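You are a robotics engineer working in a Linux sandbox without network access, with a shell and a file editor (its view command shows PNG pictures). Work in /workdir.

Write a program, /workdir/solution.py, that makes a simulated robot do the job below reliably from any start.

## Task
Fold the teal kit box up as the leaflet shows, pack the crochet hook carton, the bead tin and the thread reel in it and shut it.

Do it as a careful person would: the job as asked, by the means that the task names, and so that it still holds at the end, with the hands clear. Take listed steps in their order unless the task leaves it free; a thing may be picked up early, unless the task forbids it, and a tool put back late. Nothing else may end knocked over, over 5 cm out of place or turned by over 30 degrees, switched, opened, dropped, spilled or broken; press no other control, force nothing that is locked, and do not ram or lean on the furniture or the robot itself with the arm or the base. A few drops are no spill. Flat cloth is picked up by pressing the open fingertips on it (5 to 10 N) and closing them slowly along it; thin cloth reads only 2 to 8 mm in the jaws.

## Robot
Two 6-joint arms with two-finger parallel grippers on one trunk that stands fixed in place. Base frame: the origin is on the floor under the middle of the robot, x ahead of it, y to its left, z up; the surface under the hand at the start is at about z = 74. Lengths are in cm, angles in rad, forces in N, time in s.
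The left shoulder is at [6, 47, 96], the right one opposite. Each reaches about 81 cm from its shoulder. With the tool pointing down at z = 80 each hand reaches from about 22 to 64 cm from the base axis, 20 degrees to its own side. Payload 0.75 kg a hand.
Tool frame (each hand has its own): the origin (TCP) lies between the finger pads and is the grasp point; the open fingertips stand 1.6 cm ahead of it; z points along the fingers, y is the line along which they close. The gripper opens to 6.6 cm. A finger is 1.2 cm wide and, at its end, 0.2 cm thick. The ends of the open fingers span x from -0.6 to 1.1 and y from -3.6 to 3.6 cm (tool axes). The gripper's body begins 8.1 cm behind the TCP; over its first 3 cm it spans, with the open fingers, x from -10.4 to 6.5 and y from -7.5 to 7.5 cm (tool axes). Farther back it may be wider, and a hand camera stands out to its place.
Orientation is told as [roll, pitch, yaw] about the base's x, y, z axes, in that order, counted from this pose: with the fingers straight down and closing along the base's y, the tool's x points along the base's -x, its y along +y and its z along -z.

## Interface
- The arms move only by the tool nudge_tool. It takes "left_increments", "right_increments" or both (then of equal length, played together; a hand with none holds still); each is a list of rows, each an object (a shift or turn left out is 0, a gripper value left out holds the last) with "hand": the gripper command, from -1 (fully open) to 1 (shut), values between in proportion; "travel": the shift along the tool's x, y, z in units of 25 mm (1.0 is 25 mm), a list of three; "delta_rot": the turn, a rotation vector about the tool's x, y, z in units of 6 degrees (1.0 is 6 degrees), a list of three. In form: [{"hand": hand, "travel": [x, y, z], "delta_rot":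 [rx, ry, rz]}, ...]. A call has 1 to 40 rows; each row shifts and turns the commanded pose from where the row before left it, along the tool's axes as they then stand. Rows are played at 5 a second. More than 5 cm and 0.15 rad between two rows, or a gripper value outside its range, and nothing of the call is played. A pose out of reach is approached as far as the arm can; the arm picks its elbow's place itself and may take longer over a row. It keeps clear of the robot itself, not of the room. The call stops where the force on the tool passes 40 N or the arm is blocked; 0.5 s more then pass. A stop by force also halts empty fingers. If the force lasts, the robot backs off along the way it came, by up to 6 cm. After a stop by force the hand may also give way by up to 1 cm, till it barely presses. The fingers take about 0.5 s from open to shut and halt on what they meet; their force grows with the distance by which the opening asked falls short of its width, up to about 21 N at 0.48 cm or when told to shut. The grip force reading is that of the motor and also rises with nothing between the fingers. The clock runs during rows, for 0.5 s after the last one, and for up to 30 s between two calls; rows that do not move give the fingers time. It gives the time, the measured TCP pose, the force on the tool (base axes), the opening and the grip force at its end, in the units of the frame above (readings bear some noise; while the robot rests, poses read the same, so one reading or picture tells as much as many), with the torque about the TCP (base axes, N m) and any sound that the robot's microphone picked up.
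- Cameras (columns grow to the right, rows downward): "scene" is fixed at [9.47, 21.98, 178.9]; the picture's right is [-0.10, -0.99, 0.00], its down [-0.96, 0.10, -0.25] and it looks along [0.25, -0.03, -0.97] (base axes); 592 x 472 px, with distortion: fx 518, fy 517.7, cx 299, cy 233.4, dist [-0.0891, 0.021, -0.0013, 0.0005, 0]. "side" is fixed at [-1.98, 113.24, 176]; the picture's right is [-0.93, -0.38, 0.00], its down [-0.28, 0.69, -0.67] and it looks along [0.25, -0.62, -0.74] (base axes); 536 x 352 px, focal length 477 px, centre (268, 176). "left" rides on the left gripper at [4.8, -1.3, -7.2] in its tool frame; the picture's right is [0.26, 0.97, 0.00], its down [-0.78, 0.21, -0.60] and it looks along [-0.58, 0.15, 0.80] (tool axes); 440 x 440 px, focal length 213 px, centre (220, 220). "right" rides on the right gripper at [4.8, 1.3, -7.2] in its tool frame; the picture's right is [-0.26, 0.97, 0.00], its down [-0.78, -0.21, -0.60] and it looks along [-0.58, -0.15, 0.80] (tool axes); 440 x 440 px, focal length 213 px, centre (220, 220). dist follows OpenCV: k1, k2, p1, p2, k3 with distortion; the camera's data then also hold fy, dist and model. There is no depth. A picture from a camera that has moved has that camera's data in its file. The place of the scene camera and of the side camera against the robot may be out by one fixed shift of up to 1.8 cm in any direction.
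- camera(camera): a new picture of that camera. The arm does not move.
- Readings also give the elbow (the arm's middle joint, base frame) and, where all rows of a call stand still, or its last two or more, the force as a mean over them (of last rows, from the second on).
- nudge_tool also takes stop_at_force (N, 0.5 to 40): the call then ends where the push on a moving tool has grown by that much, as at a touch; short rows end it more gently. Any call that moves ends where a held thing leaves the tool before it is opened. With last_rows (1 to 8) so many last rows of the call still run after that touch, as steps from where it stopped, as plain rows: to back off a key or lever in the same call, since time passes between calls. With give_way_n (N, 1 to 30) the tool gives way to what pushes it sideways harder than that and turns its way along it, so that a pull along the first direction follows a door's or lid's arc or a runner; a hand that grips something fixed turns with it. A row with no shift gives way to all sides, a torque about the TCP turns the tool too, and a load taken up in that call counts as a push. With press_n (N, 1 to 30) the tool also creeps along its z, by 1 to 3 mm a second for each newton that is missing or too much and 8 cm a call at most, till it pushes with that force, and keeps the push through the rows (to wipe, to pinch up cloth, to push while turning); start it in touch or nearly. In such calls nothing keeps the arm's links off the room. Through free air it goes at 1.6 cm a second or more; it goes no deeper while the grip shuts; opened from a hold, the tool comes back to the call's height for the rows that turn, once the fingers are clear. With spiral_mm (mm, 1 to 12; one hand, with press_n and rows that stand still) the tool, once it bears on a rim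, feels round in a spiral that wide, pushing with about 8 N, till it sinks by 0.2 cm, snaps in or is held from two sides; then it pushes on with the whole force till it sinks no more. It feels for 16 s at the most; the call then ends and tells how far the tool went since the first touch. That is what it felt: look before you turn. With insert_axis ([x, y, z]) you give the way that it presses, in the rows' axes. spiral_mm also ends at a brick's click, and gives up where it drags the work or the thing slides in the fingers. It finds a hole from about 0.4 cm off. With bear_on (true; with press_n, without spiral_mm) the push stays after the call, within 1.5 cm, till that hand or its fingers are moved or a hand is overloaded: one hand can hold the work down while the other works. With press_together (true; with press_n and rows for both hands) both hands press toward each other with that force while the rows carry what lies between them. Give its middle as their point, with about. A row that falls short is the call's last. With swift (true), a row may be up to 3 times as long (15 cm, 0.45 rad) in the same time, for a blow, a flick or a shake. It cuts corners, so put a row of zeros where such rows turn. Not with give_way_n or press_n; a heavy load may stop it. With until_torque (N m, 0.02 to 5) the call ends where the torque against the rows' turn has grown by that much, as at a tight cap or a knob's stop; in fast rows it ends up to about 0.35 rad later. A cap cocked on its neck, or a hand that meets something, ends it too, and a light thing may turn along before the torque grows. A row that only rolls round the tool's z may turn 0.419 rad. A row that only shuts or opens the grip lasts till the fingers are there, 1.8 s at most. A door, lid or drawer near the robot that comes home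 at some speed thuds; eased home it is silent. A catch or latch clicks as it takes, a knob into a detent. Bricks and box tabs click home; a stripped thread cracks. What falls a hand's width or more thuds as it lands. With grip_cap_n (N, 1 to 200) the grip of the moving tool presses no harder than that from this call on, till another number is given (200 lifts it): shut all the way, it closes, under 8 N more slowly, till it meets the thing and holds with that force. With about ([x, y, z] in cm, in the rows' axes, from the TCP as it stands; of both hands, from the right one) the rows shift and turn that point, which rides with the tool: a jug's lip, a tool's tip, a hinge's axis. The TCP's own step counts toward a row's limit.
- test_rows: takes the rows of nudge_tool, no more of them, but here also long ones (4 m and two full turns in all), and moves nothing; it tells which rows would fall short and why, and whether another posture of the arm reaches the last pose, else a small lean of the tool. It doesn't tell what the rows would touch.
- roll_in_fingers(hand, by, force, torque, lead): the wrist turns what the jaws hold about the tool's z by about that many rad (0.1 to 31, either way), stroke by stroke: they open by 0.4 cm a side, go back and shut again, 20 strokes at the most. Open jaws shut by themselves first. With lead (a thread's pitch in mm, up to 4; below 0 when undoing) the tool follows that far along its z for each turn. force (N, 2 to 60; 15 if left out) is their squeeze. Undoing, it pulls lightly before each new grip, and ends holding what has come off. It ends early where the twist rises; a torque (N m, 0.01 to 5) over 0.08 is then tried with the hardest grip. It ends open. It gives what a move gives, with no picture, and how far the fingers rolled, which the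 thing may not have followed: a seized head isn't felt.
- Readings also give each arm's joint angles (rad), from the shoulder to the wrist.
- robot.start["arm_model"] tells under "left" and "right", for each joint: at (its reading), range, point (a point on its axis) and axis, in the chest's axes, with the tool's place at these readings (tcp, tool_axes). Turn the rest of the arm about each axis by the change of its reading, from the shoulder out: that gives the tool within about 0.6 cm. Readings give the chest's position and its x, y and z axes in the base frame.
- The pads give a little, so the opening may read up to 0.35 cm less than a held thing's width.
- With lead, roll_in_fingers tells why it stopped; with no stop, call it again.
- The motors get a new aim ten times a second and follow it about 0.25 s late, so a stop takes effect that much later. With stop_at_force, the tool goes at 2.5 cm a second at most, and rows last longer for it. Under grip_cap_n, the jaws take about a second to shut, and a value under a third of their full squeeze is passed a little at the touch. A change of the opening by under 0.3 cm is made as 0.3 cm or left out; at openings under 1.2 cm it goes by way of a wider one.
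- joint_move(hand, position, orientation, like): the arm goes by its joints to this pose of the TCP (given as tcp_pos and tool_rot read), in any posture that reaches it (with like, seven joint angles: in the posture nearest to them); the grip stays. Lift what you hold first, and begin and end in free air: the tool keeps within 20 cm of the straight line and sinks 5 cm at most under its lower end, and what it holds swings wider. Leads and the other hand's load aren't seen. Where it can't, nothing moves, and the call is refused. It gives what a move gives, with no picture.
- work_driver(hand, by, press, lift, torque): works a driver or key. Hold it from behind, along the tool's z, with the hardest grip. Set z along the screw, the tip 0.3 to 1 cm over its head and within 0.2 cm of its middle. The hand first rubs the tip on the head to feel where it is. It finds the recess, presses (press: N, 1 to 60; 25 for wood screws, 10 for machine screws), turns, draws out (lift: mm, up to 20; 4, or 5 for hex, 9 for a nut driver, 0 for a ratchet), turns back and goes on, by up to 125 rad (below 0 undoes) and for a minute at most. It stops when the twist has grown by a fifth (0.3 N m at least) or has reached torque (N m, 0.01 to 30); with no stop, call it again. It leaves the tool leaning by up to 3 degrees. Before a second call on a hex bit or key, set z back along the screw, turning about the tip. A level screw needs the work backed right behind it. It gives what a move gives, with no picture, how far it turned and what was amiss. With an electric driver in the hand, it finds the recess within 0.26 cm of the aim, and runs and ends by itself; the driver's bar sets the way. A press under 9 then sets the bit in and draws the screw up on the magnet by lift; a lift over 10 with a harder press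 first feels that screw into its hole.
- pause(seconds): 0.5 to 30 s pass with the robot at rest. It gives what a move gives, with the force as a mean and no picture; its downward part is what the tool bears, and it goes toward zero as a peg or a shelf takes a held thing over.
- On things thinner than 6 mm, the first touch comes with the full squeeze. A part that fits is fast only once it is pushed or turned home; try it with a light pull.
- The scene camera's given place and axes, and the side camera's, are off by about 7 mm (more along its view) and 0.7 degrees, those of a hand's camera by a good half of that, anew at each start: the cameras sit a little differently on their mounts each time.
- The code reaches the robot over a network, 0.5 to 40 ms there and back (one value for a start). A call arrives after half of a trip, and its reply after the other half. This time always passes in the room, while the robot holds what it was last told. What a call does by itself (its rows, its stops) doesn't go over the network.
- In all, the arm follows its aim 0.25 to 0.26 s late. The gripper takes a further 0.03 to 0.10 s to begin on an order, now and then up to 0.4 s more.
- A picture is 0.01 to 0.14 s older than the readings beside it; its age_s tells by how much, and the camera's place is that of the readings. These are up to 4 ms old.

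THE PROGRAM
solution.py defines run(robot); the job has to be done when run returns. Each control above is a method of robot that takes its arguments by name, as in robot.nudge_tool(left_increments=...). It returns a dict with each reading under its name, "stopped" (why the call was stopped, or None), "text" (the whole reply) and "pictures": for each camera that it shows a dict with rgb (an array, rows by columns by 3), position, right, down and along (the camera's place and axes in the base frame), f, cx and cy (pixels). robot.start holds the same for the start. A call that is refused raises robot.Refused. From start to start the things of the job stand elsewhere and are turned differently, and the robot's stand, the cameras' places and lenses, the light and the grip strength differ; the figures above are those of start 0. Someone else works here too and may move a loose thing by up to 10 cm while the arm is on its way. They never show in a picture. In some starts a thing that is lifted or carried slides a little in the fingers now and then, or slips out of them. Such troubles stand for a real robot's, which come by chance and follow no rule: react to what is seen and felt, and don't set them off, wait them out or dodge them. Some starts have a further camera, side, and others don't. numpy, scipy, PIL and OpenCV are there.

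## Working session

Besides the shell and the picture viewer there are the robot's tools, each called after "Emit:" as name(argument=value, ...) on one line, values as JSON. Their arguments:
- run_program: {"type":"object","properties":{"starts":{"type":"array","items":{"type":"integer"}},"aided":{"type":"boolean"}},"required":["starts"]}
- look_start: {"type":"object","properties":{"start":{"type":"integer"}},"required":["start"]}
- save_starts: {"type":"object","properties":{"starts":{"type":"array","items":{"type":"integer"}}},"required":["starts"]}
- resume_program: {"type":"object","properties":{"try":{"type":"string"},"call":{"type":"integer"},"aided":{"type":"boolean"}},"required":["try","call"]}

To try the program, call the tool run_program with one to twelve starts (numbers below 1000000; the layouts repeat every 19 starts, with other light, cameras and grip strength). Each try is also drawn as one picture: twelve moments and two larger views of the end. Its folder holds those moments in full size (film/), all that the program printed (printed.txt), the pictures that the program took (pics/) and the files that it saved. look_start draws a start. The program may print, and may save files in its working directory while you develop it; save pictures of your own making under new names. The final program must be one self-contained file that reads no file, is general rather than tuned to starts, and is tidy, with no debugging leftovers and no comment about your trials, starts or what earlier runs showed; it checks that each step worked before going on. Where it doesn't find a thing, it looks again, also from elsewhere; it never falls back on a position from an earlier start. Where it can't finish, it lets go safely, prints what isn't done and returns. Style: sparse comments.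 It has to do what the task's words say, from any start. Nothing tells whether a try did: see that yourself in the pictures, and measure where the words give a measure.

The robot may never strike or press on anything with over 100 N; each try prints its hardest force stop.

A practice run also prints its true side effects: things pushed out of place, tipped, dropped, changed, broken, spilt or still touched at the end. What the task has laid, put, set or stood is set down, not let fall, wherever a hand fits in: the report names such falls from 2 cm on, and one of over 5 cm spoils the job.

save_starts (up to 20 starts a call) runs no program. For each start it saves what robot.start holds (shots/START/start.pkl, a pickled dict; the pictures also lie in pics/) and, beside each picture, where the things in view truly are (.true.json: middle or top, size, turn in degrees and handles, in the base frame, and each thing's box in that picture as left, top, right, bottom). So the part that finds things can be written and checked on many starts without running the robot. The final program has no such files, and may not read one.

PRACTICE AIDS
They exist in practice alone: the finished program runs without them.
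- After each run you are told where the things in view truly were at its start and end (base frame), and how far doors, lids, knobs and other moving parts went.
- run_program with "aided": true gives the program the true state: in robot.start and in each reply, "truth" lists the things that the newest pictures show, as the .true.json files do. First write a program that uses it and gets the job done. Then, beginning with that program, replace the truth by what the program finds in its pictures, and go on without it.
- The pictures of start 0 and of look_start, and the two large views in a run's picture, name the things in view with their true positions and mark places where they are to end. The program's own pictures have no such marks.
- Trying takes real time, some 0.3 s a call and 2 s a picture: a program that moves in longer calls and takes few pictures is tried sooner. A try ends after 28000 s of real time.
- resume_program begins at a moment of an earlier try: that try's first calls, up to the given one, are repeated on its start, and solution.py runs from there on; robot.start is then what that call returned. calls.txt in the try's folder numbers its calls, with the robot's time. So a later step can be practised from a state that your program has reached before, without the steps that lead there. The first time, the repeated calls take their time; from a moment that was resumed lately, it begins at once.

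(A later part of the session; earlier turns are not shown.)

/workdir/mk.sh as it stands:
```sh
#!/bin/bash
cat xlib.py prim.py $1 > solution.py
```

```bash
cd /workdir && ls && cat xlib.py && cat prim.py && cat e20.py
```

```text
dry.py
e1.py
e10.py
e11.py
e12.py
e13.py
e14.py
e15.py
e16.py
e17.py
e18.py
e19.py
e2.py
e20.py
e3.py
e4.py
e5.py
e6.py
e7.py
e8.py
e9.py
fitk.py
fr.py
fr2.py
leaf.py
mk.sh
montage.py
pics
plot.py
pm.py
prim.py
prim_old.py
prim_old2.py
prim_old3.py
rect.py
runs
shots
solution.py
start0
t2.py
tab.py
top.py
tr.py
v
xlib.py
import numpy as np, cv2, json, pickle
from scipy.spatial.transform import Rotation as Rot
R0=np.diag([-1.,1,-1])
def R_of(rpy): return Rot.from_euler('xyz',rpy).as_matrix()@R0
def rpy_of(R): return Rot.from_matrix(R@R0).as_euler('xyz')
def rv2R(v): return Rot.from_rotvec(v).as_matrix()
def A(*a): return np.array(a,float)
def unit(v): return np.asarray(v,float)/np.linalg.norm(v)
def frame(z,y):
    z=unit(z); y=np.asarray(y,float); y=unit(y-z*(y@z)); return np.column_stack([np.cross(y,z),y,z])
def grip(gap): return float(np.clip(1-2*gap/6.6,-1,1))
SH={'left':A(6,47,96),'right':A(6,-47,96)}
def ik(a,p,R):
    w=p-20*R[:,2]-SH[a]; r=np.hypot(w[0],w[1]); d=np.hypot(r,w[2]); L1,L2=30.594,30.0
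    if d>L1+L2-.05: return None
    psi=np.arctan2(w[1],w[0])
    el=np.arctan2(w[2],r)+np.arccos((L1*L1+d*d-L2*L2)/(2*L1*d))
    q2=np.pi/2-el-np.arctan2(6,30); q4=np.arccos((d*d-L1*L1-L2*L2)/(2*L1*L2))
    e=A(np.cos(psi),np.sin(psi),0); n=A(-e[1],e[0],0)
    f=e*np.cos(el-q4)+A(0,0,1)*np.sin(el-q4); dn=np.cross(n,f)
    z=R[:,2]; q6=np.arccos(np.clip(z@f,-1,1)); roll=np.arctan2(z@n,z@dn)
    n6=unit(np.cross(f,z)); q7=np.arctan2(np.cross(n6,R[:,1])@z,n6@R[:,1])
    return A(psi,q2,q4,roll,q6,q7,d)
def fk(a,q):
    psi,q2,q4,roll,q6,q7=q[:6]; el=np.pi/2-q2-np.arctan2(6,30); up=A(0,0,1)
    e=A(np.cos(psi),np.sin(psi),0); n=A(-e[1],e[0],0)
    f=e*np.cos(el-q4)+up*np.sin(el-q4); dn=np.cross(n,f)
    w=SH[a]+30.594*(e*np.cos(el)+up*np.sin(el))+30*f
    z=f*np.cos(q6)+np.sin(q6)*(dn*np.cos(roll)+n*np.sin(roll)); n6=unit(np.cross(f,z))
    y=n6*np.cos(q7)+np.cross(z,n6)*np.sin(q7)
    return w+20*z,np.column_stack([np.cross(y,z),y,z])
def loads(q):
    el=np.pi/2-q[1]-np.arctan2(6,30); r1=np.cos(el); r2=np.cos(el-q[2])
    r3=np.cos(el-q[2])*np.cos(q[4])+np.sin(el-q[2])*np.sin(q[4])*np.cos(q[3])
    return r1,r2,r3
def band(q):
    r1,r2,r3=loads(q); g1=r1+.6*r2+.15*r3; g2=r2+.25*r3
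    return A(-.002,-.0267+.0136*g1,-.0173+.0105*g2,-.004,-.0055,-.004),A(.004,-.0007+.0257*g1,.0032+.0063*g2,.004,.0047,.004)
KQ=A(90,265,227,12,37,10)
def sag(a,q,F):
    p=fk(a,q)[0]; return np.array([(fk(a,q+d)[0]-p)@F/1e-2 for d in np.eye(6)*1e-4])/KQ
def wrap(x): return (x+np.pi)%(2*np.pi)-np.pi
class Bot:
    def __init__(s,robot):
        s.r=robot; s.last=robot.start; s.cmd={}; s.des={}; s.state={}; s.log=[]; s.n=0; s.truth={}
        for a in ('left','right'): s.sync(a)
        s.note(robot.start,'start')
    def pose(s,a): return np.array(s.last[a+'_tcp_pos']),R_of(s.last[a+'_tool_rot'])
    def sync(s,a): s.cmd[a]=s.pose(a); s.des.pop(a,None)
    def resume(s,run,n,off=0):
        L=[r for r in pickle.load(open('/workdir/runs/%s/log.pkl'%run,'rb')) if r['n']<=n-off]; s.cmd=dict(L[-1]['cmd']); s.n=n; s.log[0].update(n=n,cmd=dict(s.cmd))
        for r in L:
            for t in r.get('truth',[]) or []: s.truth[t['name'].replace('teal kit box ','').replace('teal kit ','')]=t
        if not DRY: s.note(s.r.start,'resume')
        if DRY: s.r.p=dict(s.cmd); s.r.start['truth']=[]; s.last=s.r.reply()
    def note(s,r,tag):
        for t in r.get('truth',[]) or []: s.truth[t['name'].replace('teal kit box ','').replace('teal kit ','')]=t
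        s.log.append(dict(r,tag=tag,cmd=dict(s.cmd),n=s.n))
    def save(s): pickle.dump(s.log,open('log.pkl','wb'))
    def rows(s,a,way,step,turn):
        p,R=s.cmd[a]; out=[]
        for w in way:
            q,S=np.array(w[0],float),w[1]
            rv=Rot.from_matrix(R.T@S).as_rotvec()
            n=int(max(1,np.ceil(np.linalg.norm(q-p)/step-1e-6),np.ceil(np.linalg.norm(rv)/turn-1e-6)))
            Rk=R
            for k in range(n):
                r={'travel':[float(v) for v in Rk.T@(q-p)/n/2.5],'delta_rot':[float(v) for v in rv/n/np.radians(6)]}
                if len(w)>2 and w[2] is not None: r['hand']=grip(w[2])
                out.append(r); Rk=Rk@rv2R(rv/n)
            p,R=q,S
        return out,(p,R)
    def move(s,left=None,right=None,step=3.0,turn=0.12,tag='',**kw):
        rows={};end={}
        for a,w in (('left',left),('right',right)):
            if w: rows[a],end[a]=s.rows(a,w,step,turn)
        n=max(len(v) for v in rows.values())
        for a in rows: rows[a]+=[{'travel':[0,0,0]}]*(n-len(rows[a]))
        for k in range(0,n,40):
            r=s.r.nudge_tool(**{a+'_increments':v[k:k+40] for a,v in rows.items()},**kw); s.n+=1
            s.last=r
            extra=[l for l in r['text'].split('\n') if not l.startswith(('left_','right_','chest','time_s','left joints','right joints','stops so far'))]
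            if r['stopped'] or extra: print('   >>',s.n,str(r['stopped'] or extra)[:170])
            cut=bool(r['stopped']) or 'out of reach' in r['text']
            if cut: break
        for a in rows:
            if cut: s.sync(a)
            else: s.cmd[a]=end[a]
        if r['stopped'] and 'left the tool' not in r['stopped']: s.sync('left'); s.sync('right')
        s.note(r,tag); return r
    def go(s,left=None,right=None,step=2.0,turn=0.08,tag='',lin=None,**kw):
        W={}
        for a,way in (('left',left),('right',right)):
            if not way: continue
            p,R=s.des.get(a) or s.pose(a); qp=ik(a,*s.pose(a))[:6]; out=[]
            if a in s.des: e,F,fp=s.state[a]
            else: e,F,fp=np.clip(wrap(qp-ik(a,*s.cmd[a])[:6]),*band(qp)),np.zeros(3),np.zeros(6)
            first=True
            for w in way:
                q,S=np.array(w[0],float),w[1]; rv=Rot.from_matrix(R.T@S).as_rotvec()
                G=np.asarray(w[3],float) if len(w)>3 else np.zeros(3)
                n=int(max(1,np.ceil(np.linalg.norm(q-p)/step-1e-6),np.ceil(np.linalg.norm(rv)/turn-1e-6),np.ceil(np.linalg.norm(G-F)/4-1e-6)))
                for k in range(1,n+1):
                    j=ik(a,p+(q-p)*k/n,R@rv2R(rv*k/n))
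                    if j is None or j[1]>1.21 or j[4]<.15 or j[4]>2.15 or abs(j[5])>3.0: raise RuntimeError('unreachable %s %s %s'%(a,q,j))
                    j=j[:6]; lo,hi=band(j)
                    if first and a in s.des: qp=ik(a,p,R)[:6]
                    first=False
                    e=np.clip(e-wrap(j-qp)*8,lo,hi); qp=j
                    ff=sag(a,j,F+(G-F)*k/n)
                    e=np.clip(e-(ff-fp)*8,lo,hi); fp=ff
                    out.append(fk(a,j-e+ff)+(w[2] if len(w)>2 else None,))
                p,R,F=q,S,G
            W[a]=out[-1:] if lin else out; s.des[a]=(p,R); s.state[a]=(e,F,fp)
        return s.move(step=lin or 4.9,turn=.145,tag=tag,**W,**kw)
    def cam(s,c,tag=''):
        r=s.r.camera(camera=c); s.n+=1; s.note(r,tag)
        if 'left_tcp_pos' in r: s.last=r
        return r['pictures'][c]
    def show(s,a,tag=''):
        p,R=s.pose(a); q,S=s.des.get(a) or s.cmd[a]
        print(s.n,tag,a,'p',p.round(2),'err',(p-q).round(2),np.degrees(Rot.from_matrix(R@S.T).as_rotvec()).round(1),'F',s.last[a+'_contact_force'],'gap',s.last[a+'_finger_gap'])
    def angles(s):
        return ' '.join('%s=%.0f'%(''.join(w[0] for w in k.split()),t['now']) for k,t in s.truth.items() if abs(t.get('now',0))>.5)+' box %s %s'%(s.truth['box']['centre'],s.truth['box']['yaw'])+' tilt %s'%s.truth['box']['tilt']
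def run(robot):
    b=Bot(robot)
    try: job(b)
    finally: b.save()
def boxframe(b):
    t=b.truth['box']; B=rv2R([0,0,np.radians(t['yaw'])]); c=A(t['centre'][0],t['centre'][1],74)
    return (lambda u,v,h: c+B@A(u,v,h)),(lambda u,v,h: B@A(u,v,h))
def at(tip,R,y=0,gap=None,x=0,F=(0,0,0)): return (np.asarray(tip)-R@A(x,y,1.6),R,gap,F)
def tipof(b,a,y=0):
    p,R=b.pose(a); return p+R@A(0,y,1.6)
UP=A(0,0,1); DRY=False
def lean(a,tip,deg,spin=0,az=0):
    d=unit((np.asarray(tip)-SH[a])*A(1,1,0)); d=rv2R([0,0,np.radians(az)])@d; t=np.radians(deg)
    return frame(d*np.sin(t)-UP*np.cos(t),np.cross(UP,d))@rv2R([0,0,np.radians(spin)])
rad=np.radians
def cs(deg): return np.cos(rad(deg)),np.sin(rad(deg))
class Crease:
    # c: point on the crease, o: outward direction of the flat flap; pitch leans the hand along the crease toward its shoulder
    def __init__(s,a,c,o,L=0,pitch=0,sgn=None):
        s.a,s.c,s.o,s.L=a,c,o,L; t=np.cross(UP,o); s.t=t if t@(SH[a]-c)>0 else -t; s.pitch=np.radians(pitch)
        s.sgn=sgn or (1 if np.cross(UP,c-SH[a])@o>0 else -1)
        s.x=.25 if abs(pitch)<3 else (.8 if s.R(0)[2,0]<0 else -.3)
    def R(s,roll):
        r=np.radians(roll); body=np.cos(s.pitch)*(UP*np.cos(r)-s.o*np.sin(r))+np.sin(s.pitch)*s.t
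        return frame(-body,s.sgn*(s.o*np.cos(r)+UP*np.sin(r)))
    def pt(s,out,h): return s.c+s.o*out+UP*h
    def arc(s,r,deg): return s.pt(r*np.cos(np.radians(deg)),r*np.sin(np.radians(deg))+.1)
    def outer(s,p,roll,g,cmd=None,F=(0,0,0)): return at(p,s.R(roll),s.sgn*g/2,cmd,s.x,F)
    def inner(s,p,roll,g,cmd=None,F=(0,0,0)): return at(p,s.R(roll),-s.sgn*g/2,cmd,s.x,F)
    def mid(s,p,roll,cmd=None,F=(0,0,0)): return at(p,s.R(roll),0,cmd,s.x,F)
    def tip(s,b,side=1):
        p,R=b.pose(s.a); q=p+R@A(s.x,side*s.sgn*b.last[s.a+'_finger_gap']/2,1.6)-s.c; return A(q@s.o,q[2])
def rollof(b,K): return np.degrees(np.arcsin(K.sgn*b.pose(K.a)[1][:,1]@UP))
def slack(a,W):
    J=[ik(a,w[0],w[1]) for w in W]
    if any(j is None for j in J): return -9
    return min(min(57.5-j[6],(j[4]-.25)*10,(2.1-j[4])*10,(2.9-abs(j[5]))*10) for j in J)
def pitched(a,c,o,L,way,pitches=(0,10,15,20,25,30,35)):
    best=None
    for pitch in pitches:
        K=Crease(a,c,o,L,pitch); m=slack(a,way(K))
        if m>0: return K
        if best is None or m>best[0]: best=m,K
    return best[1]
def crease(a,c,o,L): return pitched(a,c,o,L,lambda K:[K.inner(K.pt(-d,0),r,g) for d,r,g in [(.5,r,6.6) for r in (-3,20,30,38,45)]+[(4.5,r,1) for r in (0,20,30,38,45)]])
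def raised(a,w,h):
    p=w[0].copy(); p[2]=max(p[2],74+h)
    for k in range(30):
        if slack(a,[(p,w[1])])>-.8: break
        p=p+.5*unit((SH[a]-p)*A(1,1,0))
    return (p,w[1])+tuple(w[2:3])
def travel(b,a,w,h=11,**kw):
    b.go(**{a:[raised(a,b.des.get(a) or b.pose(a),h),raised(a,w,h),w]},step=4,turn=.14,**kw)
def home(b,a):
    s=1 if a=='left' else -1; travel(b,a,(A(33,s*40,96),lean(a,A(33,s*40,96),0),6.6),h=13,grip_cap_n=200)
def hold(b,a,h,deg=35,F=18,spin=0,az=0):
    R=lean(a,h,deg,spin,az)
    travel(b,a,at(h+1.2*UP,R,0,0),grip_cap_n=200); b.go(**{a:[at(h,R),at(h,R,F=-F*UP)]},step=.7); print(b.n,'hold',tipof(b,a).round(2),b.last[a+'_contact_force'])
    return lambda:b.go(**{a:[at(h,R),at(h+12*UP,R)]})
def cycle(b,K,rest,name,F=17,top=45,cap=7,dmax=4.3):
    a=K.a; G=lambda:b.last[a+'_finger_gap']; f=-F*UP; GF=lambda:b.last[a+'_gripper_force']; flat=rest<5; r=-3 if flat else .5
    go=lambda *w,**k:b.go(**{a:list(w)},**k)
    def st(): return '[%.2f %.2f r%.1f g%.2f f%.1f a%.0f]'%(*K.tip(b,-1),rollof(b,K),G(),GF(),b.truth.get(name,{}).get('now',-9))
    d=min(6.6-K.L*cs(rest)[0]-(.55 if rest<30 else .7),dmax); p=K.pt(-d,.15); H=K.L*cs(rest)[1]+1.2
    go(K.inner(p+(H+1.5)*UP,r,6.6,6.6),K.inner(p+H*UP,r,6.6),grip_cap_n=200,step=2.5,turn=.14)
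    p=p-K.o*(K.tip(b,-1)[0]+d); q=p+.2*UP*flat
    go(K.inner(q+.5*UP,r,6.6),K.inner(q,r,6.6),K.inner(q,r,6.6,F=f),step=1); s='p%.0f d%.1f '%(np.degrees(K.pitch),d)
    if flat:
        z0=K.tip(b)[1]; r+=max(0,-2-rollof(b,K))
        for n in range(10):
            h=K.tip(b)[1]-z0
            if .008<h<.05 and n: break
            r+=.4 if h<=.008 else -max(.25,h*6)
            go(K.inner(p,r,6.6,F=f))
        s+='n%d h%.2f '%(n,K.tip(b)[1]-z0)
    s+=st()
    def close(r,least,cap):
        while G()>least+.3:
            g=max(least,G()-1.5); g0=G()
            go(*[K.inner(p,r,x,x,F=f) for x in np.linspace(g0,g,5)[1:]],grip_cap_n=cap)
            if G()>g+.3 or DRY and rest<20: return
    if rest<20:
        g=K.L*cs(rest)[0]+d; f=f-K.o
        go(K.inner(p,r,(6.6+g)/2,g-.8,F=f),K.inner(p,r,g,g-.8,F=f),grip_cap_n=cap)
    else: close(r,d+.4,8)
    s+=st(); g=G(); jam=g>d+1.2; W=[]
    for t in r+A(1.5,3.5,6,9,12,16,20,25,30,35,40,45) if flat else np.linspace(r,top,10)[1:]:
        x=g if jam else d*cs(t)[0]+.4
        W.append(K.inner(p,t,x,x-1 if jam else x,F=f*(1-.3*t/45)))
    top=t; go(*W,turn=.12,grip_cap_n=cap if jam else 12); s+=st(); f=f*.7
    if rest>10: close(top,.3,cap if jam else 14); s+=st()
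    g=G()
    go(*[K.inner(p,top+(2-top)*k**2,x,x,F=f*(1-k)) for k in np.linspace(0,1,10)[1:] for x in [g+(6.6-g)*min(1,k*1.3)]],K.inner(p+7*UP,2,6.6),grip_cap_n=200,turn=.14,step=3)
    return s
FLAPS={'left side':(-8.6,1,-1,0,5.4),'right side':(8.6,2,1,0,5.4),'inner wall':(-2,-14.1,0,-1,5.5),'left lid wing':(-8.25,23.5,-1,0,4.75),'right lid wing':(8.25,23.5,1,0,4.75),'lid flap':(0,30.1,0,1,4.65)}
def angle(b,name): return b.truth[name]['now']+(b.truth['wall top']['now'] if name=='inner wall' else 0)
def fold(b,name,want=80,a='left'):
    u,v,ou,ov,L=FLAPS[name]
    for k in range(9):
        P,D=boxframe(b); K=crease(a,P(u,v,0),D(ou,ov,0),L)
        if k==0: travel(b,a,K.inner(K.pt(0,9),2,6.6,6.6),grip_cap_n=200); b.cam(a); P,D=boxframe(b); K=crease(a,P(u,v,0),D(ou,ov,0),L)
        rest=angle(b,name) if not DRY else [0,17,26,70,85][k]
        if DRY: b.truth[name]['now']=rest
        if rest>want: return True
        s=cycle(b,K,rest,name); b.cam(a); print(b.n,s,'-> %.0f'%angle(b,name))
def shove(b,u,v,goal,yaw=0,a='left'):
    # moves the box by a standing side wall
    P,D=boxframe(b); sd=np.sign(u); c,sn=cs(b.truth['left side' if u<0 else 'right side']['now']); o=D(sd,0,0)
    K=Crease(a,P(u,v,0),o); w=K.mid(K.pt(4.4*c,3.3),0)
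    travel(b,a,K.mid(K.pt(4.4*c,7),0,4),grip_cap_n=200); b.go(**{a:[w]}); b.go(**{a:[w[:2]+(0,)]})
    T=rv2R([0,0,rad(yaw-b.truth['box']['yaw'])]); p=A(*goal,74)+T@(K.pt(0,3.5)-P(0,0,0))
    b.go(**{a:[at(K.pt(0,3.5),w[1],0,x=K.x),at(p,T@w[1],0,x=K.x)]},step=1.2,turn=.05); b.go(**{a:[at(p,T@w[1],0,4,K.x)]}); b.go(**{a:[at(p+6*UP,T@w[1],0,x=K.x)]}); b.cam(a)
    if DRY: b.truth['box'].update(centre=[*goal,74.1],yaw=yaw)
    print(b.n,'moved',b.angles())
def ear(b,su,sv,a='left',r=3.8,h=3.5,top=162):
    P,D=boxframe(b); side=('left' if su<0 else 'right'); name=side+(' front' if sv<0 else ' back')+' ear'
    s0,f0=b.truth[side+' side']['now'],b.truth[name]['now']; o=D(su,0,0); e=D(0,sv,0); c=P(su*8.6,sv*8.3,.08)
    def pose(sigma,phi,flip,lean,gap=None,up=0):
        w=o*cs(sigma)[0]+UP*cs(sigma)[1]; n=UP*cs(sigma)[0]-o*cs(sigma)[1]; d=e*cs(phi)[0]+n*cs(phi)[1]; q=c+w*h+d*r
        t=np.tan(rad(lean))*(d@unit((SH[a]-q)*A(1,1,0)))
        return at(q+up*UP,frame(-w-t*d,flip*np.cross(w,d)),0,gap,.25)
    def way(flip,lean): return [pose(86,phi,flip,lean) for phi in np.linspace(f0,top,14)]
    def score(fl):
        W=way(*fl); q=[ik(a,*w[:2]) for w in W]
        if any(j is None for j in q) or np.abs(np.diff([j[5] for j in q])).max()>2: return -99
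        return min(0,slack(a,W))-.01*fl[1]-.01*max(abs(j[5]) for j in q)
    fl=max([(f,l) for f in (1,-1) for l in (0,10,20)],key=score); s='%s %s'%(name,fl)
    travel(b,a,pose(s0,f0,*fl,4,3.5),grip_cap_n=200); b.go(**{a:[pose(s0,f0,*fl)]}); b.go(**{a:[pose(s0,f0,*fl,0)]}); s+=' g%.2f'%b.last[a+'_finger_gap']
    for W in (way(*fl)[:5],way(*fl)[5:9],way(*fl)[9:]):
        b.go(**{a:W},turn=.14); s+=' [%.0f %.0f g%.2f]'%(b.truth[name]['now'],b.truth[side+' side']['now'],b.last[a+'_finger_gap'])
    b.go(**{a:[pose(86,phi,*fl) for phi in np.linspace(top,95,5)]+[pose(86,90,*fl,2.5),pose(86,88,*fl,2.5),pose(86,88,*fl,2.5,5)]},turn=.14); b.cam(a); print(b.n,s,b.angles())
def grasp_frame(a,c,across=None):
    for deg in (0,10,20,30):
        R=lean(a,c,deg)
        if across is not None: R=frame(R[:,2]-across*(R[:,2]@across),across*np.sign(across@R[:,1]))
        if slack(a,[at(c,R),at(c+6*UP,R)])>0: break
    return R
def shift_item(b,name,to,a='right'):
    t=b.truth[name]; c=A(*t['centre'][:2],74.6); across=A(-np.sin(rad(t['yaw'])),np.cos(rad(t['yaw'])),0) if 'carton' in name else None
    R=grasp_frame(a,c,across); travel(b,a,at(c+4*UP,R,0,6.6,.25),grip_cap_n=200); b.go(**{a:[at(c,R,x=.25)]}); b.go(**{a:[at(c,R,0,0,.25)]},grip_cap_n=12)
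    print(b.n,name,b.last[a+'_finger_gap']); q=A(*to,74.6)
    b.go(**{a:[at(c+3*UP,R,x=.25),at(q+3*UP,R,x=.25),at(q,R,x=.25)]}); b.go(**{a:[at(q,R,0,6.6,.25)]},grip_cap_n=200); b.go(**{a:[at(q+5*UP,R,x=.25)]})
def chain(al,h,s,ell=0,face=0):
    d=lambda t:A(*cs(t)); th=al+h
    return A(0,.075)+5.41*d(al)+.49*d(al+h/2)+s*d(th)+.075*A(cs(th)[1],-cs(th)[0])-ell*d(max(th,face))
def front(b,a='right'):
    P,D=boxframe(b); K=Crease(a,P(0,-8.45,0),D(0,-1,0)); a0=b.truth['front wall']['now']; h0=angle(b,'inner wall')
    def st(): print(b.n,'  tip',K.tip(b,-1).round(1),K.tip(b).round(1),'g%.2f'%b.last[a+'_finger_gap'],b.angles())
    def up(al,h,roll,g,back=0):
        q=chain(al,h,5.25,1.7,113+roll); return K.inner(K.pt(q[0]+.15+back,max(q[1],.35)),roll,g,g)
    def both(h,low,out=.1):
        q=chain(90,h,3.55); d=A(out,low)-q; g=np.hypot(*d); return K.inner(K.pt(*q),np.degrees(np.arctan2(d[1],d[0])),g,g)
    w=up(a0,h0,-40,0,1.5); travel(b,a,(w[0]+2*UP,)+w[1:],grip_cap_n=200)
    b.go(**{a:[w,up(a0,h0,-40,0),up(7,h0+14,-40,0),up(14,h0+22,-40,0)]},step=.7); st()
    b.go(**{a:[up(27,h0+25,-42,1.5),up(40,h0+28,-45,4)]},step=.7); st()
    b.go(**{a:[up(55,h0+30,-48,4.6),up(70,63,-50,4.8),up(80,67,-46,4.8),both(75,4.2,.25)]},step=.7); st(); b.cam('side')
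    b.go(**{a:[both(90,4),both(105,3.9),both(120,3.7)]},step=.7); st(); b.cam('side')
    b.go(**{a:[both(135,3.1),both(150,2.55),K.outer(K.pt(.1,1.2),0,2,2)]},step=.7); st()
    b.go(**{a:[K.outer(K.pt(.1,1),0,g,g) for g in (1.5,1,.7,.7)]+[K.outer(K.pt(.1,1),0,.6,0)]*2}); st(); b.cam('side')
    b.go(**{a:[K.mid(K.pt(-.25,1),0,3)]}); st()
def job(b):
    b.resume('034_start8',166)
    shift_item(b,'thread reel',(52,-14)); shift_item(b,'bead tin',(29,-29)); home(b,'right')
    shove(b,-8.6,4,(39,0))
    P,D=boxframe(b); free=hold(b,'left',P(0,21,.15),20)
    ear(b,-1,-1,'right'); ear(b,1,-1,'right'); home(b,'right'); free()
    P,D=boxframe(b); free=hold(b,'left',P(0,6,.15),30,spin=90,az=-38)
    front(b); b.go(right=[(b.pose('right')[0]+8*UP,b.pose('right')[1])]); b.cam('side'); b.cam('right'); print(b.angles())
```

```bash
cd /workdir; cat dry.py; cat e18.py
```

```text
import sys,pickle,json,glob,runpy,numpy as np
from scipy.spatial import cKDTree
from xlib import *
def boxpts(x0,x1,y0,y1,z0,z1,h=.8):
    g=[np.linspace(a,b,max(2,int(abs(b-a)/h)+2)) for a,b in ((x0,x1),(y0,y1),(z0,z1))]
    P=np.stack(np.meshgrid(*g),-1).reshape(-1,3)
    on=sum(np.isclose(P[:,i],g[i][0])|np.isclose(P[:,i],g[i][-1]) for i in range(3)); return P[on>0]
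BODY={a:np.vstack([boxpts(-2.8,2.3,-7.7,7.7,-9.3,-7),boxpts(-3,2,-3,3,-13,-9.3),boxpts(-10.5,-5,-2.3,2.3,-13.3,-9.6),boxpts(-5,-3,-2,2,-13,-11.5),boxpts(4.4,6.6,s*1.3-1,s*1.3+1,-8.3,-6.4),boxpts(2,4.4,s*1.3-.4,s*1.3+.4,-8.5,-7.7),boxpts(-3,3,-3,3,-22,-13,1.5)]) for a,s in (('left',-1),('right',1))}
FING=np.vstack([boxpts(.25-w,.25+w,i,o,z,z,.6) for z in np.linspace(1.6,-7,14) for w,i,o in [(np.interp(-z,[-1.6,3.8,5,7],[.55,2.7,2.1,2.1]),np.interp(-z,[-1.6,5],[0,.6]),np.interp(-z,[-1.6,4.5],[.2,2.8]))]])
def fingers(gap): f=FING+A(0,gap/2,0); return np.vstack([f,f*A(1,-1,1)])
def hull(a,p,R,gap): return np.vstack([BODY[a],fingers(gap)])@R.T+p
class Mock:
    class Refused(Exception): pass
    def __init__(s,start):
        s.start=start; s.p={a:(np.array(start[a+'_tcp_pos']),R_of(start[a+'_tool_rot'])) for a in SH}; s.g={a:6.6 for a in SH}; s.n=0; s.t=0
    def reply(s):
        r=dict(stopped=None,text='time_s',truth=s.start['truth'],pictures={k:v for k,v in s.start['pictures'].items()},time_s=s.t)
        for a in SH: r.update({a+'_tcp_pos':list(s.p[a][0]),a+'_tool_rot':list(rpy_of(s.p[a][1])),a+'_finger_gap':s.g[a],a+'_gripper_force':0,a+'_contact_force':[0,0,0],a+'_moment':[0,0,0]})
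        return r
    def nudge_tool(s,left_increments=None,right_increments=None,**kw):
        s.n+=1; rows={'left':left_increments,'right':right_increments}; n=max(len(v or []) for v in rows.values()); dm=99; zm=99; qs={a:[] for a in SH}
        for k in range(n):
            for a,v in rows.items():
                if not v: continue
                r=v[k]; p,R=s.p[a]; s.p[a]=(p+R@A(*r.get('travel',[0,0,0]))*2.5,R@rv2R(A(*r.get('delta_rot',[0,0,0]))*np.radians(6)))
                if 'hand' in r: s.g[a]=(1-r['hand'])*3.3 if 'grip_cap_n' not in kw or kw['grip_cap_n']>30 or r['hand']<1 else s.g[a]
                j=ik(a,*s.p[a]); qs[a].append(j if j is not None else np.full(7,np.nan))
            H={a:hull(a,*s.p[a],s.g[a]) for a in SH}
            dm=min(dm,cKDTree(H['left']).query(H['right'],distance_upper_bound=12)[0].min())
            zm=min(zm,min((BODY[a]@s.p[a][1].T+s.p[a][0])[:,2].min() for a in SH)-74)
        s.t+=n*.2+.5
        txt=' '.join('%s d%.0f q6 %.1f..%.1f q7 %.1f..%.1f'%(a[0],Q[:,6].max(),Q[:,4].min(),Q[:,4].max(),Q[:,5].min(),Q[:,5].max()) for a in SH if qs[a] for Q in [np.array(qs[a])])
        if VERB or dm<2 or zm<1.5: print('   [%d] clear %.1f low %.1f'%(s.n,dm,zm),txt)
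        return s.reply()
    def camera(s,camera): s.n+=1; return s.reply()
    def pause(s,seconds): s.n+=1; return s.reply()
VERB='-v' in sys.argv
if __name__=='__main__':
    k=int(sys.argv[1]); st=pickle.load(open(f'shots/{k}/start.pkl','rb')); T={}
    for f in glob.glob(f'shots/{k}/pics/*.true.json'):
        for t in json.load(open(f))['things']: T[t['name']]=t
    st['truth']=list(T.values())
    g=runpy.run_path('solution.py'); g['run'].__globals__.update(DRY=True,band=lambda q:(np.zeros(6),np.zeros(6)),sag=lambda *a:np.zeros(6)); g['Bot'].save=lambda s:None
    m=Mock(st); g['run'](m); print('time',m.t,'calls',m.n)
def job(b):
    home(b,'left')
    shift_item(b,'crochet hook carton',(50,-27)); shift_item(b,'bead tin',(31,-27)); shift_item(b,'thread reel',(38,-28)); home(b,'right')
    fold(b,'left side'); print(b.angles()); shove(b,-8.6,4,(40,19)); fold(b,'right side'); print(b.angles()); shove(b,-8.6,4,(39,19))
    for su in (-1,1):
        P,D=boxframe(b); free=hold(b,'right',P(-su*5,-16.5,.15),25,az=30)
        ear(b,su,-1); home(b,'left'); free()
    home(b,'right'); fold(b,'inner wall',20); home(b,'left'); b.cam('side')
```

```bash
cd /workdir && for sp in "spin=-90,az=-38" "spin=0,az=-38" "spin=180,az=-38" "spin=0,az=0" "spin=-90,az=-20"; do sed "s/spin=90,az=-38/$sp/" e20.py > e20b.py; ./mk.sh e20b.py; echo "== $sp"; python3 dry.py 8 -v 2>&1 | tail -22 | grep -v "tip\|^Trace" | cut -c1-150; done
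```

```text
== spin=-90,az=-38
   [40] clear 99.0 low 5.4 l d36 q6 0.2..0.6 q7 0.0..0.0
   [41] clear 99.0 low 4.9 l d45 q6 0.5..0.7 q7 -0.3..0.0
   [42] clear 99.0 low 3.7 l d45 q6 0.5..0.5 q7 -0.1..-0.1
208 hold [39.    6.   74.15] [0, 0, 0]
   [43] clear 99.0 low 3.7 r d36 q6 0.7..1.2 q7 -0.7..0.0
   [44] clear 99.0 low 2.4 r d37 q6 0.7..0.7 q7 -0.8..-0.5
   [45] clear 99.0 low 3.7 r d38 q6 0.7..0.7 q7 -0.6..-0.5
   [46] clear 8.9 low 3.7 r d44 q6 0.6..0.7 q7 -0.7..0.0
   [48] clear 3.8 low 3.7 r d51 q6 0.6..1.0 q7 0.2..0.8
   [50] clear 3.3 low 3.7 r d52 q6 1.0..1.0 q7 0.8..0.9
   [51] clear 3.7 low 3.7 r d51 q6 1.0..1.0 q7 0.9..0.9
   [53] clear 4.1 low 3.7 r d51 q6 1.0..1.0 q7 0.9..0.9
   [54] clear 4.1 low 3.7 r d52 q6 1.0..1.2 q7 0.9..0.9
ls=81 lbe=-13 wt=5 iw=21 rs=86 rfe=-2 rbe=-11 box [39, 0, 74.1] 0 tilt 0
time 93.19999999999999 calls 56
== spin=0,az=-38
   [40] clear 99.0 low 5.4 l d36 q6 0.2..0.6 q7 0.0..0.0
   [41] clear 99.0 low 5.0 l d45 q6 0.5..0.7 q7 0.0..1.5
   [42] clear 99.0 low 3.8 l d45 q6 0.5..0.5 q7 1.5..1.5
208 hold [39.    6.   74.15] [0, 0, 0]
   [43] clear 99.0 low 3.8 r d36 q6 0.7..1.2 q7 -0.7..0.0
   [44] clear 99.0 low 2.4 r d37 q6 0.7..0.7 q7 -0.8..-0.5
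   [45] clear 99.0 low 3.8 r d38 q6 0.7..0.7 q7 -0.6..-0.5
   [46] clear 7.8 low 3.8 r d44 q6 0.6..0.7 q7 -0.7..0.0
   [48] clear 2.5 low 3.8 r d51 q6 0.6..1.0 q7 0.2..0.8
   [50] clear 2.3 low 3.8 r d52 q6 1.0..1.0 q7 0.8..0.9
   [51] clear 4.1 low 3.8 r d51 q6 1.0..1.0 q7 0.9..0.9
   [53] clear 4.4 low 3.8 r d51 q6 1.0..1.0 q7 0.9..0.9
   [54] clear 3.0 low 3.8 r d52 q6 1.0..1.2 q7 0.9..0.9
ls=81 lbe=-13 wt=5 iw=21 rs=86 rfe=-2 rbe=-11 box [39, 0, 74.1] 0 tilt 0
time 93.19999999999999 calls 56
== spin=180,az=-38
   [40] clear 99.0 low 5.4 l d36 q6 0.2..0.6 q7 0.0..0.0
   [41] clear 99.0 low 5.8 l d45 q6 0.5..0.8 q7 -1.9..0.0
   [42] clear 99.0 low 4.6 l d45 q6 0.5..0.5 q7 -1.7..-1.7
208 hold [39.    6.   74.15] [0, 0, 0]
   [43] clear 99.0 low 4.4 r d36 q6 0.7..1.2 q7 -0.7..0.0
   [44] clear 99.0 low 2.4 r d37 q6 0.7..0.7 q7 -0.8..-0.5
   [45] clear 99.0 low 4.6 r d38 q6 0.7..0.7 q7 -0.6..-0.5
   [46] clear 9.4 low 4.6 r d44 q6 0.6..0.7 q7 -0.7..0.0
   [48] clear 4.9 low 4.6 r d51 q6 0.6..1.0 q7 0.2..0.8
   [50] clear 4.1 low 4.6 r d52 q6 1.0..1.0 q7 0.8..0.9
   [51] clear 4.4 low 4.6 r d51 q6 1.0..1.0 q7 0.9..0.9
   [53] clear 4.8 low 4.6 r d51 q6 1.0..1.0 q7 0.9..0.9
   [54] clear 4.9 low 4.6 r d52 q6 1.0..1.2 q7 0.9..0.9
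ls=81 lbe=-13 wt=5 iw=21 rs=86 rfe=-2 rbe=-11 box [39, 0, 74.1] 0 tilt 0
time 95.19999999999999 calls 56
== spin=0,az=0
   [40] clear 99.0 low 5.4 l d36 q6 0.2..0.6 q7 0.0..0.0
   [41] clear 99.0 low 5.0 l d42 q6 0.2..0.6 q7 -0.0..0.0
   [42] clear 99.0 low 3.8 l d42 q6 0.2..0.2 q7 -0.0..0.0
208 hold [39.    6.   74.15] [0, 0, 0]
   [43] clear 99.0 low 3.8 r d36 q6 0.7..1.2 q7 -0.7..0.0
   [44] clear 99.0 low 2.4 r d37 q6 0.7..0.7 q7 -0.8..-0.5
   [45] clear 99.0 low 3.8 r d38 q6 0.7..0.7 q7 -0.6..-0.5
   [46] clear 7.2 low 3.8 r d44 q6 0.6..0.7 q7 -0.7..0.0
   [48] clear 1.9 low 3.8 r d51 q6 0.6..1.0 q7 0.2..0.8
   [50] clear 1.7 low 3.8 r d52 q6 1.0..1.0 q7 0.8..0.9
   [51] clear 3.7 low 3.8 r d51 q6 1.0..1.0 q7 0.9..0.9
   [53] clear 4.0 low 3.8 r d51 q6 1.0..1.0 q7 0.9..0.9
   [54] clear 2.4 low 3.8 r d52 q6 1.0..1.2 q7 0.9..0.9
ls=81 lbe=-13 wt=5 iw=21 rs=86 rfe=-2 rbe=-11 box [39, 0, 74.1] 0 tilt 0
time 92.59999999999998 calls 56
== spin=-90,az=-20
   [40] clear 99.0 low 5.4 l d36 q6 0.2..0.6 q7 0.0..0.0
   [41] clear 99.0 low 4.9 l d43 q6 0.3..0.6 q7 -0.8..0.0
   [42] clear 99.0 low 3.7 l d43 q6 0.3..0.3 q7 -0.5..-0.4
208 hold [39.    6.   74.15] [0, 0, 0]
   [43] clear 99.0 low 3.7 r d36 q6 0.7..1.2 q7 -0.7..0.0
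   [44] clear 99.0 low 2.4 r d37 q6 0.7..0.7 q7 -0.8..-0.5
   [45] clear 99.0 low 3.7 r d38 q6 0.7..0.7 q7 -0.6..-0.5
   [46] clear 8.3 low 3.7 r d44 q6 0.6..0.7 q7 -0.7..0.0
   [48] clear 3.3 low 3.7 r d51 q6 0.6..1.0 q7 0.2..0.8
   [50] clear 2.7 low 3.7 r d52 q6 1.0..1.0 q7 0.8..0.9
   [51] clear 3.1 low 3.7 r d51 q6 1.0..1.0 q7 0.9..0.9
   [53] clear 3.5 low 3.7 r d51 q6 1.0..1.0 q7 0.9..0.9
   [54] clear 3.5 low 3.7 r d52 q6 1.0..1.2 q7 0.9..0.9
ls=81 lbe=-13 wt=5 iw=21 rs=86 rfe=-2 rbe=-11 box [39, 0, 74.1] 0 tilt 0
time 93.39999999999999 calls 56
```

```bash
cd /workdir && sed -i "s/spin=90,az=-38/spin=180,az=-38/" e20.py && ./mk.sh e20.py && python3 dry.py 8 | cut -c1-150
```

```text
169 thread reel 6.6
175 bead tin 6.6
186 moved ls=81 lbe=-13 wt=5 iw=21 rs=86 rfe=-2 rbe=-11 box [39, 0, 74.1] 0 tilt 0
188 hold [39.   21.   74.15] [0, 0, 0]
196 left front ear (1, 0) g0.00 [-0 81 g0.00] [-0 81 g0.00] [-0 81 g0.00] ls=81 lbe=-13 wt=5 iw=21 rs=86 rfe=-2 rbe=-11 box [39, 0, 74.1] 0 tilt 0
204 right front ear (-1, 20) g0.00 [-2 86 g0.00] [-2 86 g0.00] [-2 86 g0.00] ls=81 lbe=-13 wt=5 iw=21 rs=86 rfe=-2 rbe=-11 box [39, 0, 74.1] 0 tilt 0
208 hold [39.    6.   74.15] [0, 0, 0]
210   tip [7.9 4.6] [7.9 4.6] g0.00 ls=81 lbe=-13 wt=5 iw=21 rs=86 rfe=-2 rbe=-11 box [39, 0, 74.1] 0 tilt 0
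211   tip [4.3 7.6] [7.2 4.7] g4.00 ls=81 lbe=-13 wt=5 iw=21 rs=86 rfe=-2 rbe=-11 box [39, 0, 74.1] 0 tilt 0
212   tip [-3.7  6.9] [0.2 4.2] g4.77 ls=81 lbe=-13 wt=5 iw=21 rs=86 rfe=-2 rbe=-11 box [39, 0, 74.1] 0 tilt 0
214   tip [-3.5  4. ] [0.1 3.7] g3.65 ls=81 lbe=-13 wt=5 iw=21 rs=86 rfe=-2 rbe=-11 box [39, 0, 74.1] 0 tilt 0
216   tip [-1.9  1.2] [0.1 1.2] g2.00 ls=81 lbe=-13 wt=5 iw=21 rs=86 rfe=-2 rbe=-11 box [39, 0, 74.1] 0 tilt 0
217   tip [-0.2  1. ] [-0.2  1. ] g0.00 ls=81 lbe=-13 wt=5 iw=21 rs=86 rfe=-2 rbe=-11 box [39, 0, 74.1] 0 tilt 0
219   tip [-1.8  1. ] [1.2 1. ] g3.00 ls=81 lbe=-13 wt=5 iw=21 rs=86 rfe=-2 rbe=-11 box [39, 0, 74.1] 0 tilt 0
ls=81 lbe=-13 wt=5 iw=21 rs=86 rfe=-2 rbe=-11 box [39, 0, 74.1] 0 tilt 0
time 95.19999999999999 calls 56
```

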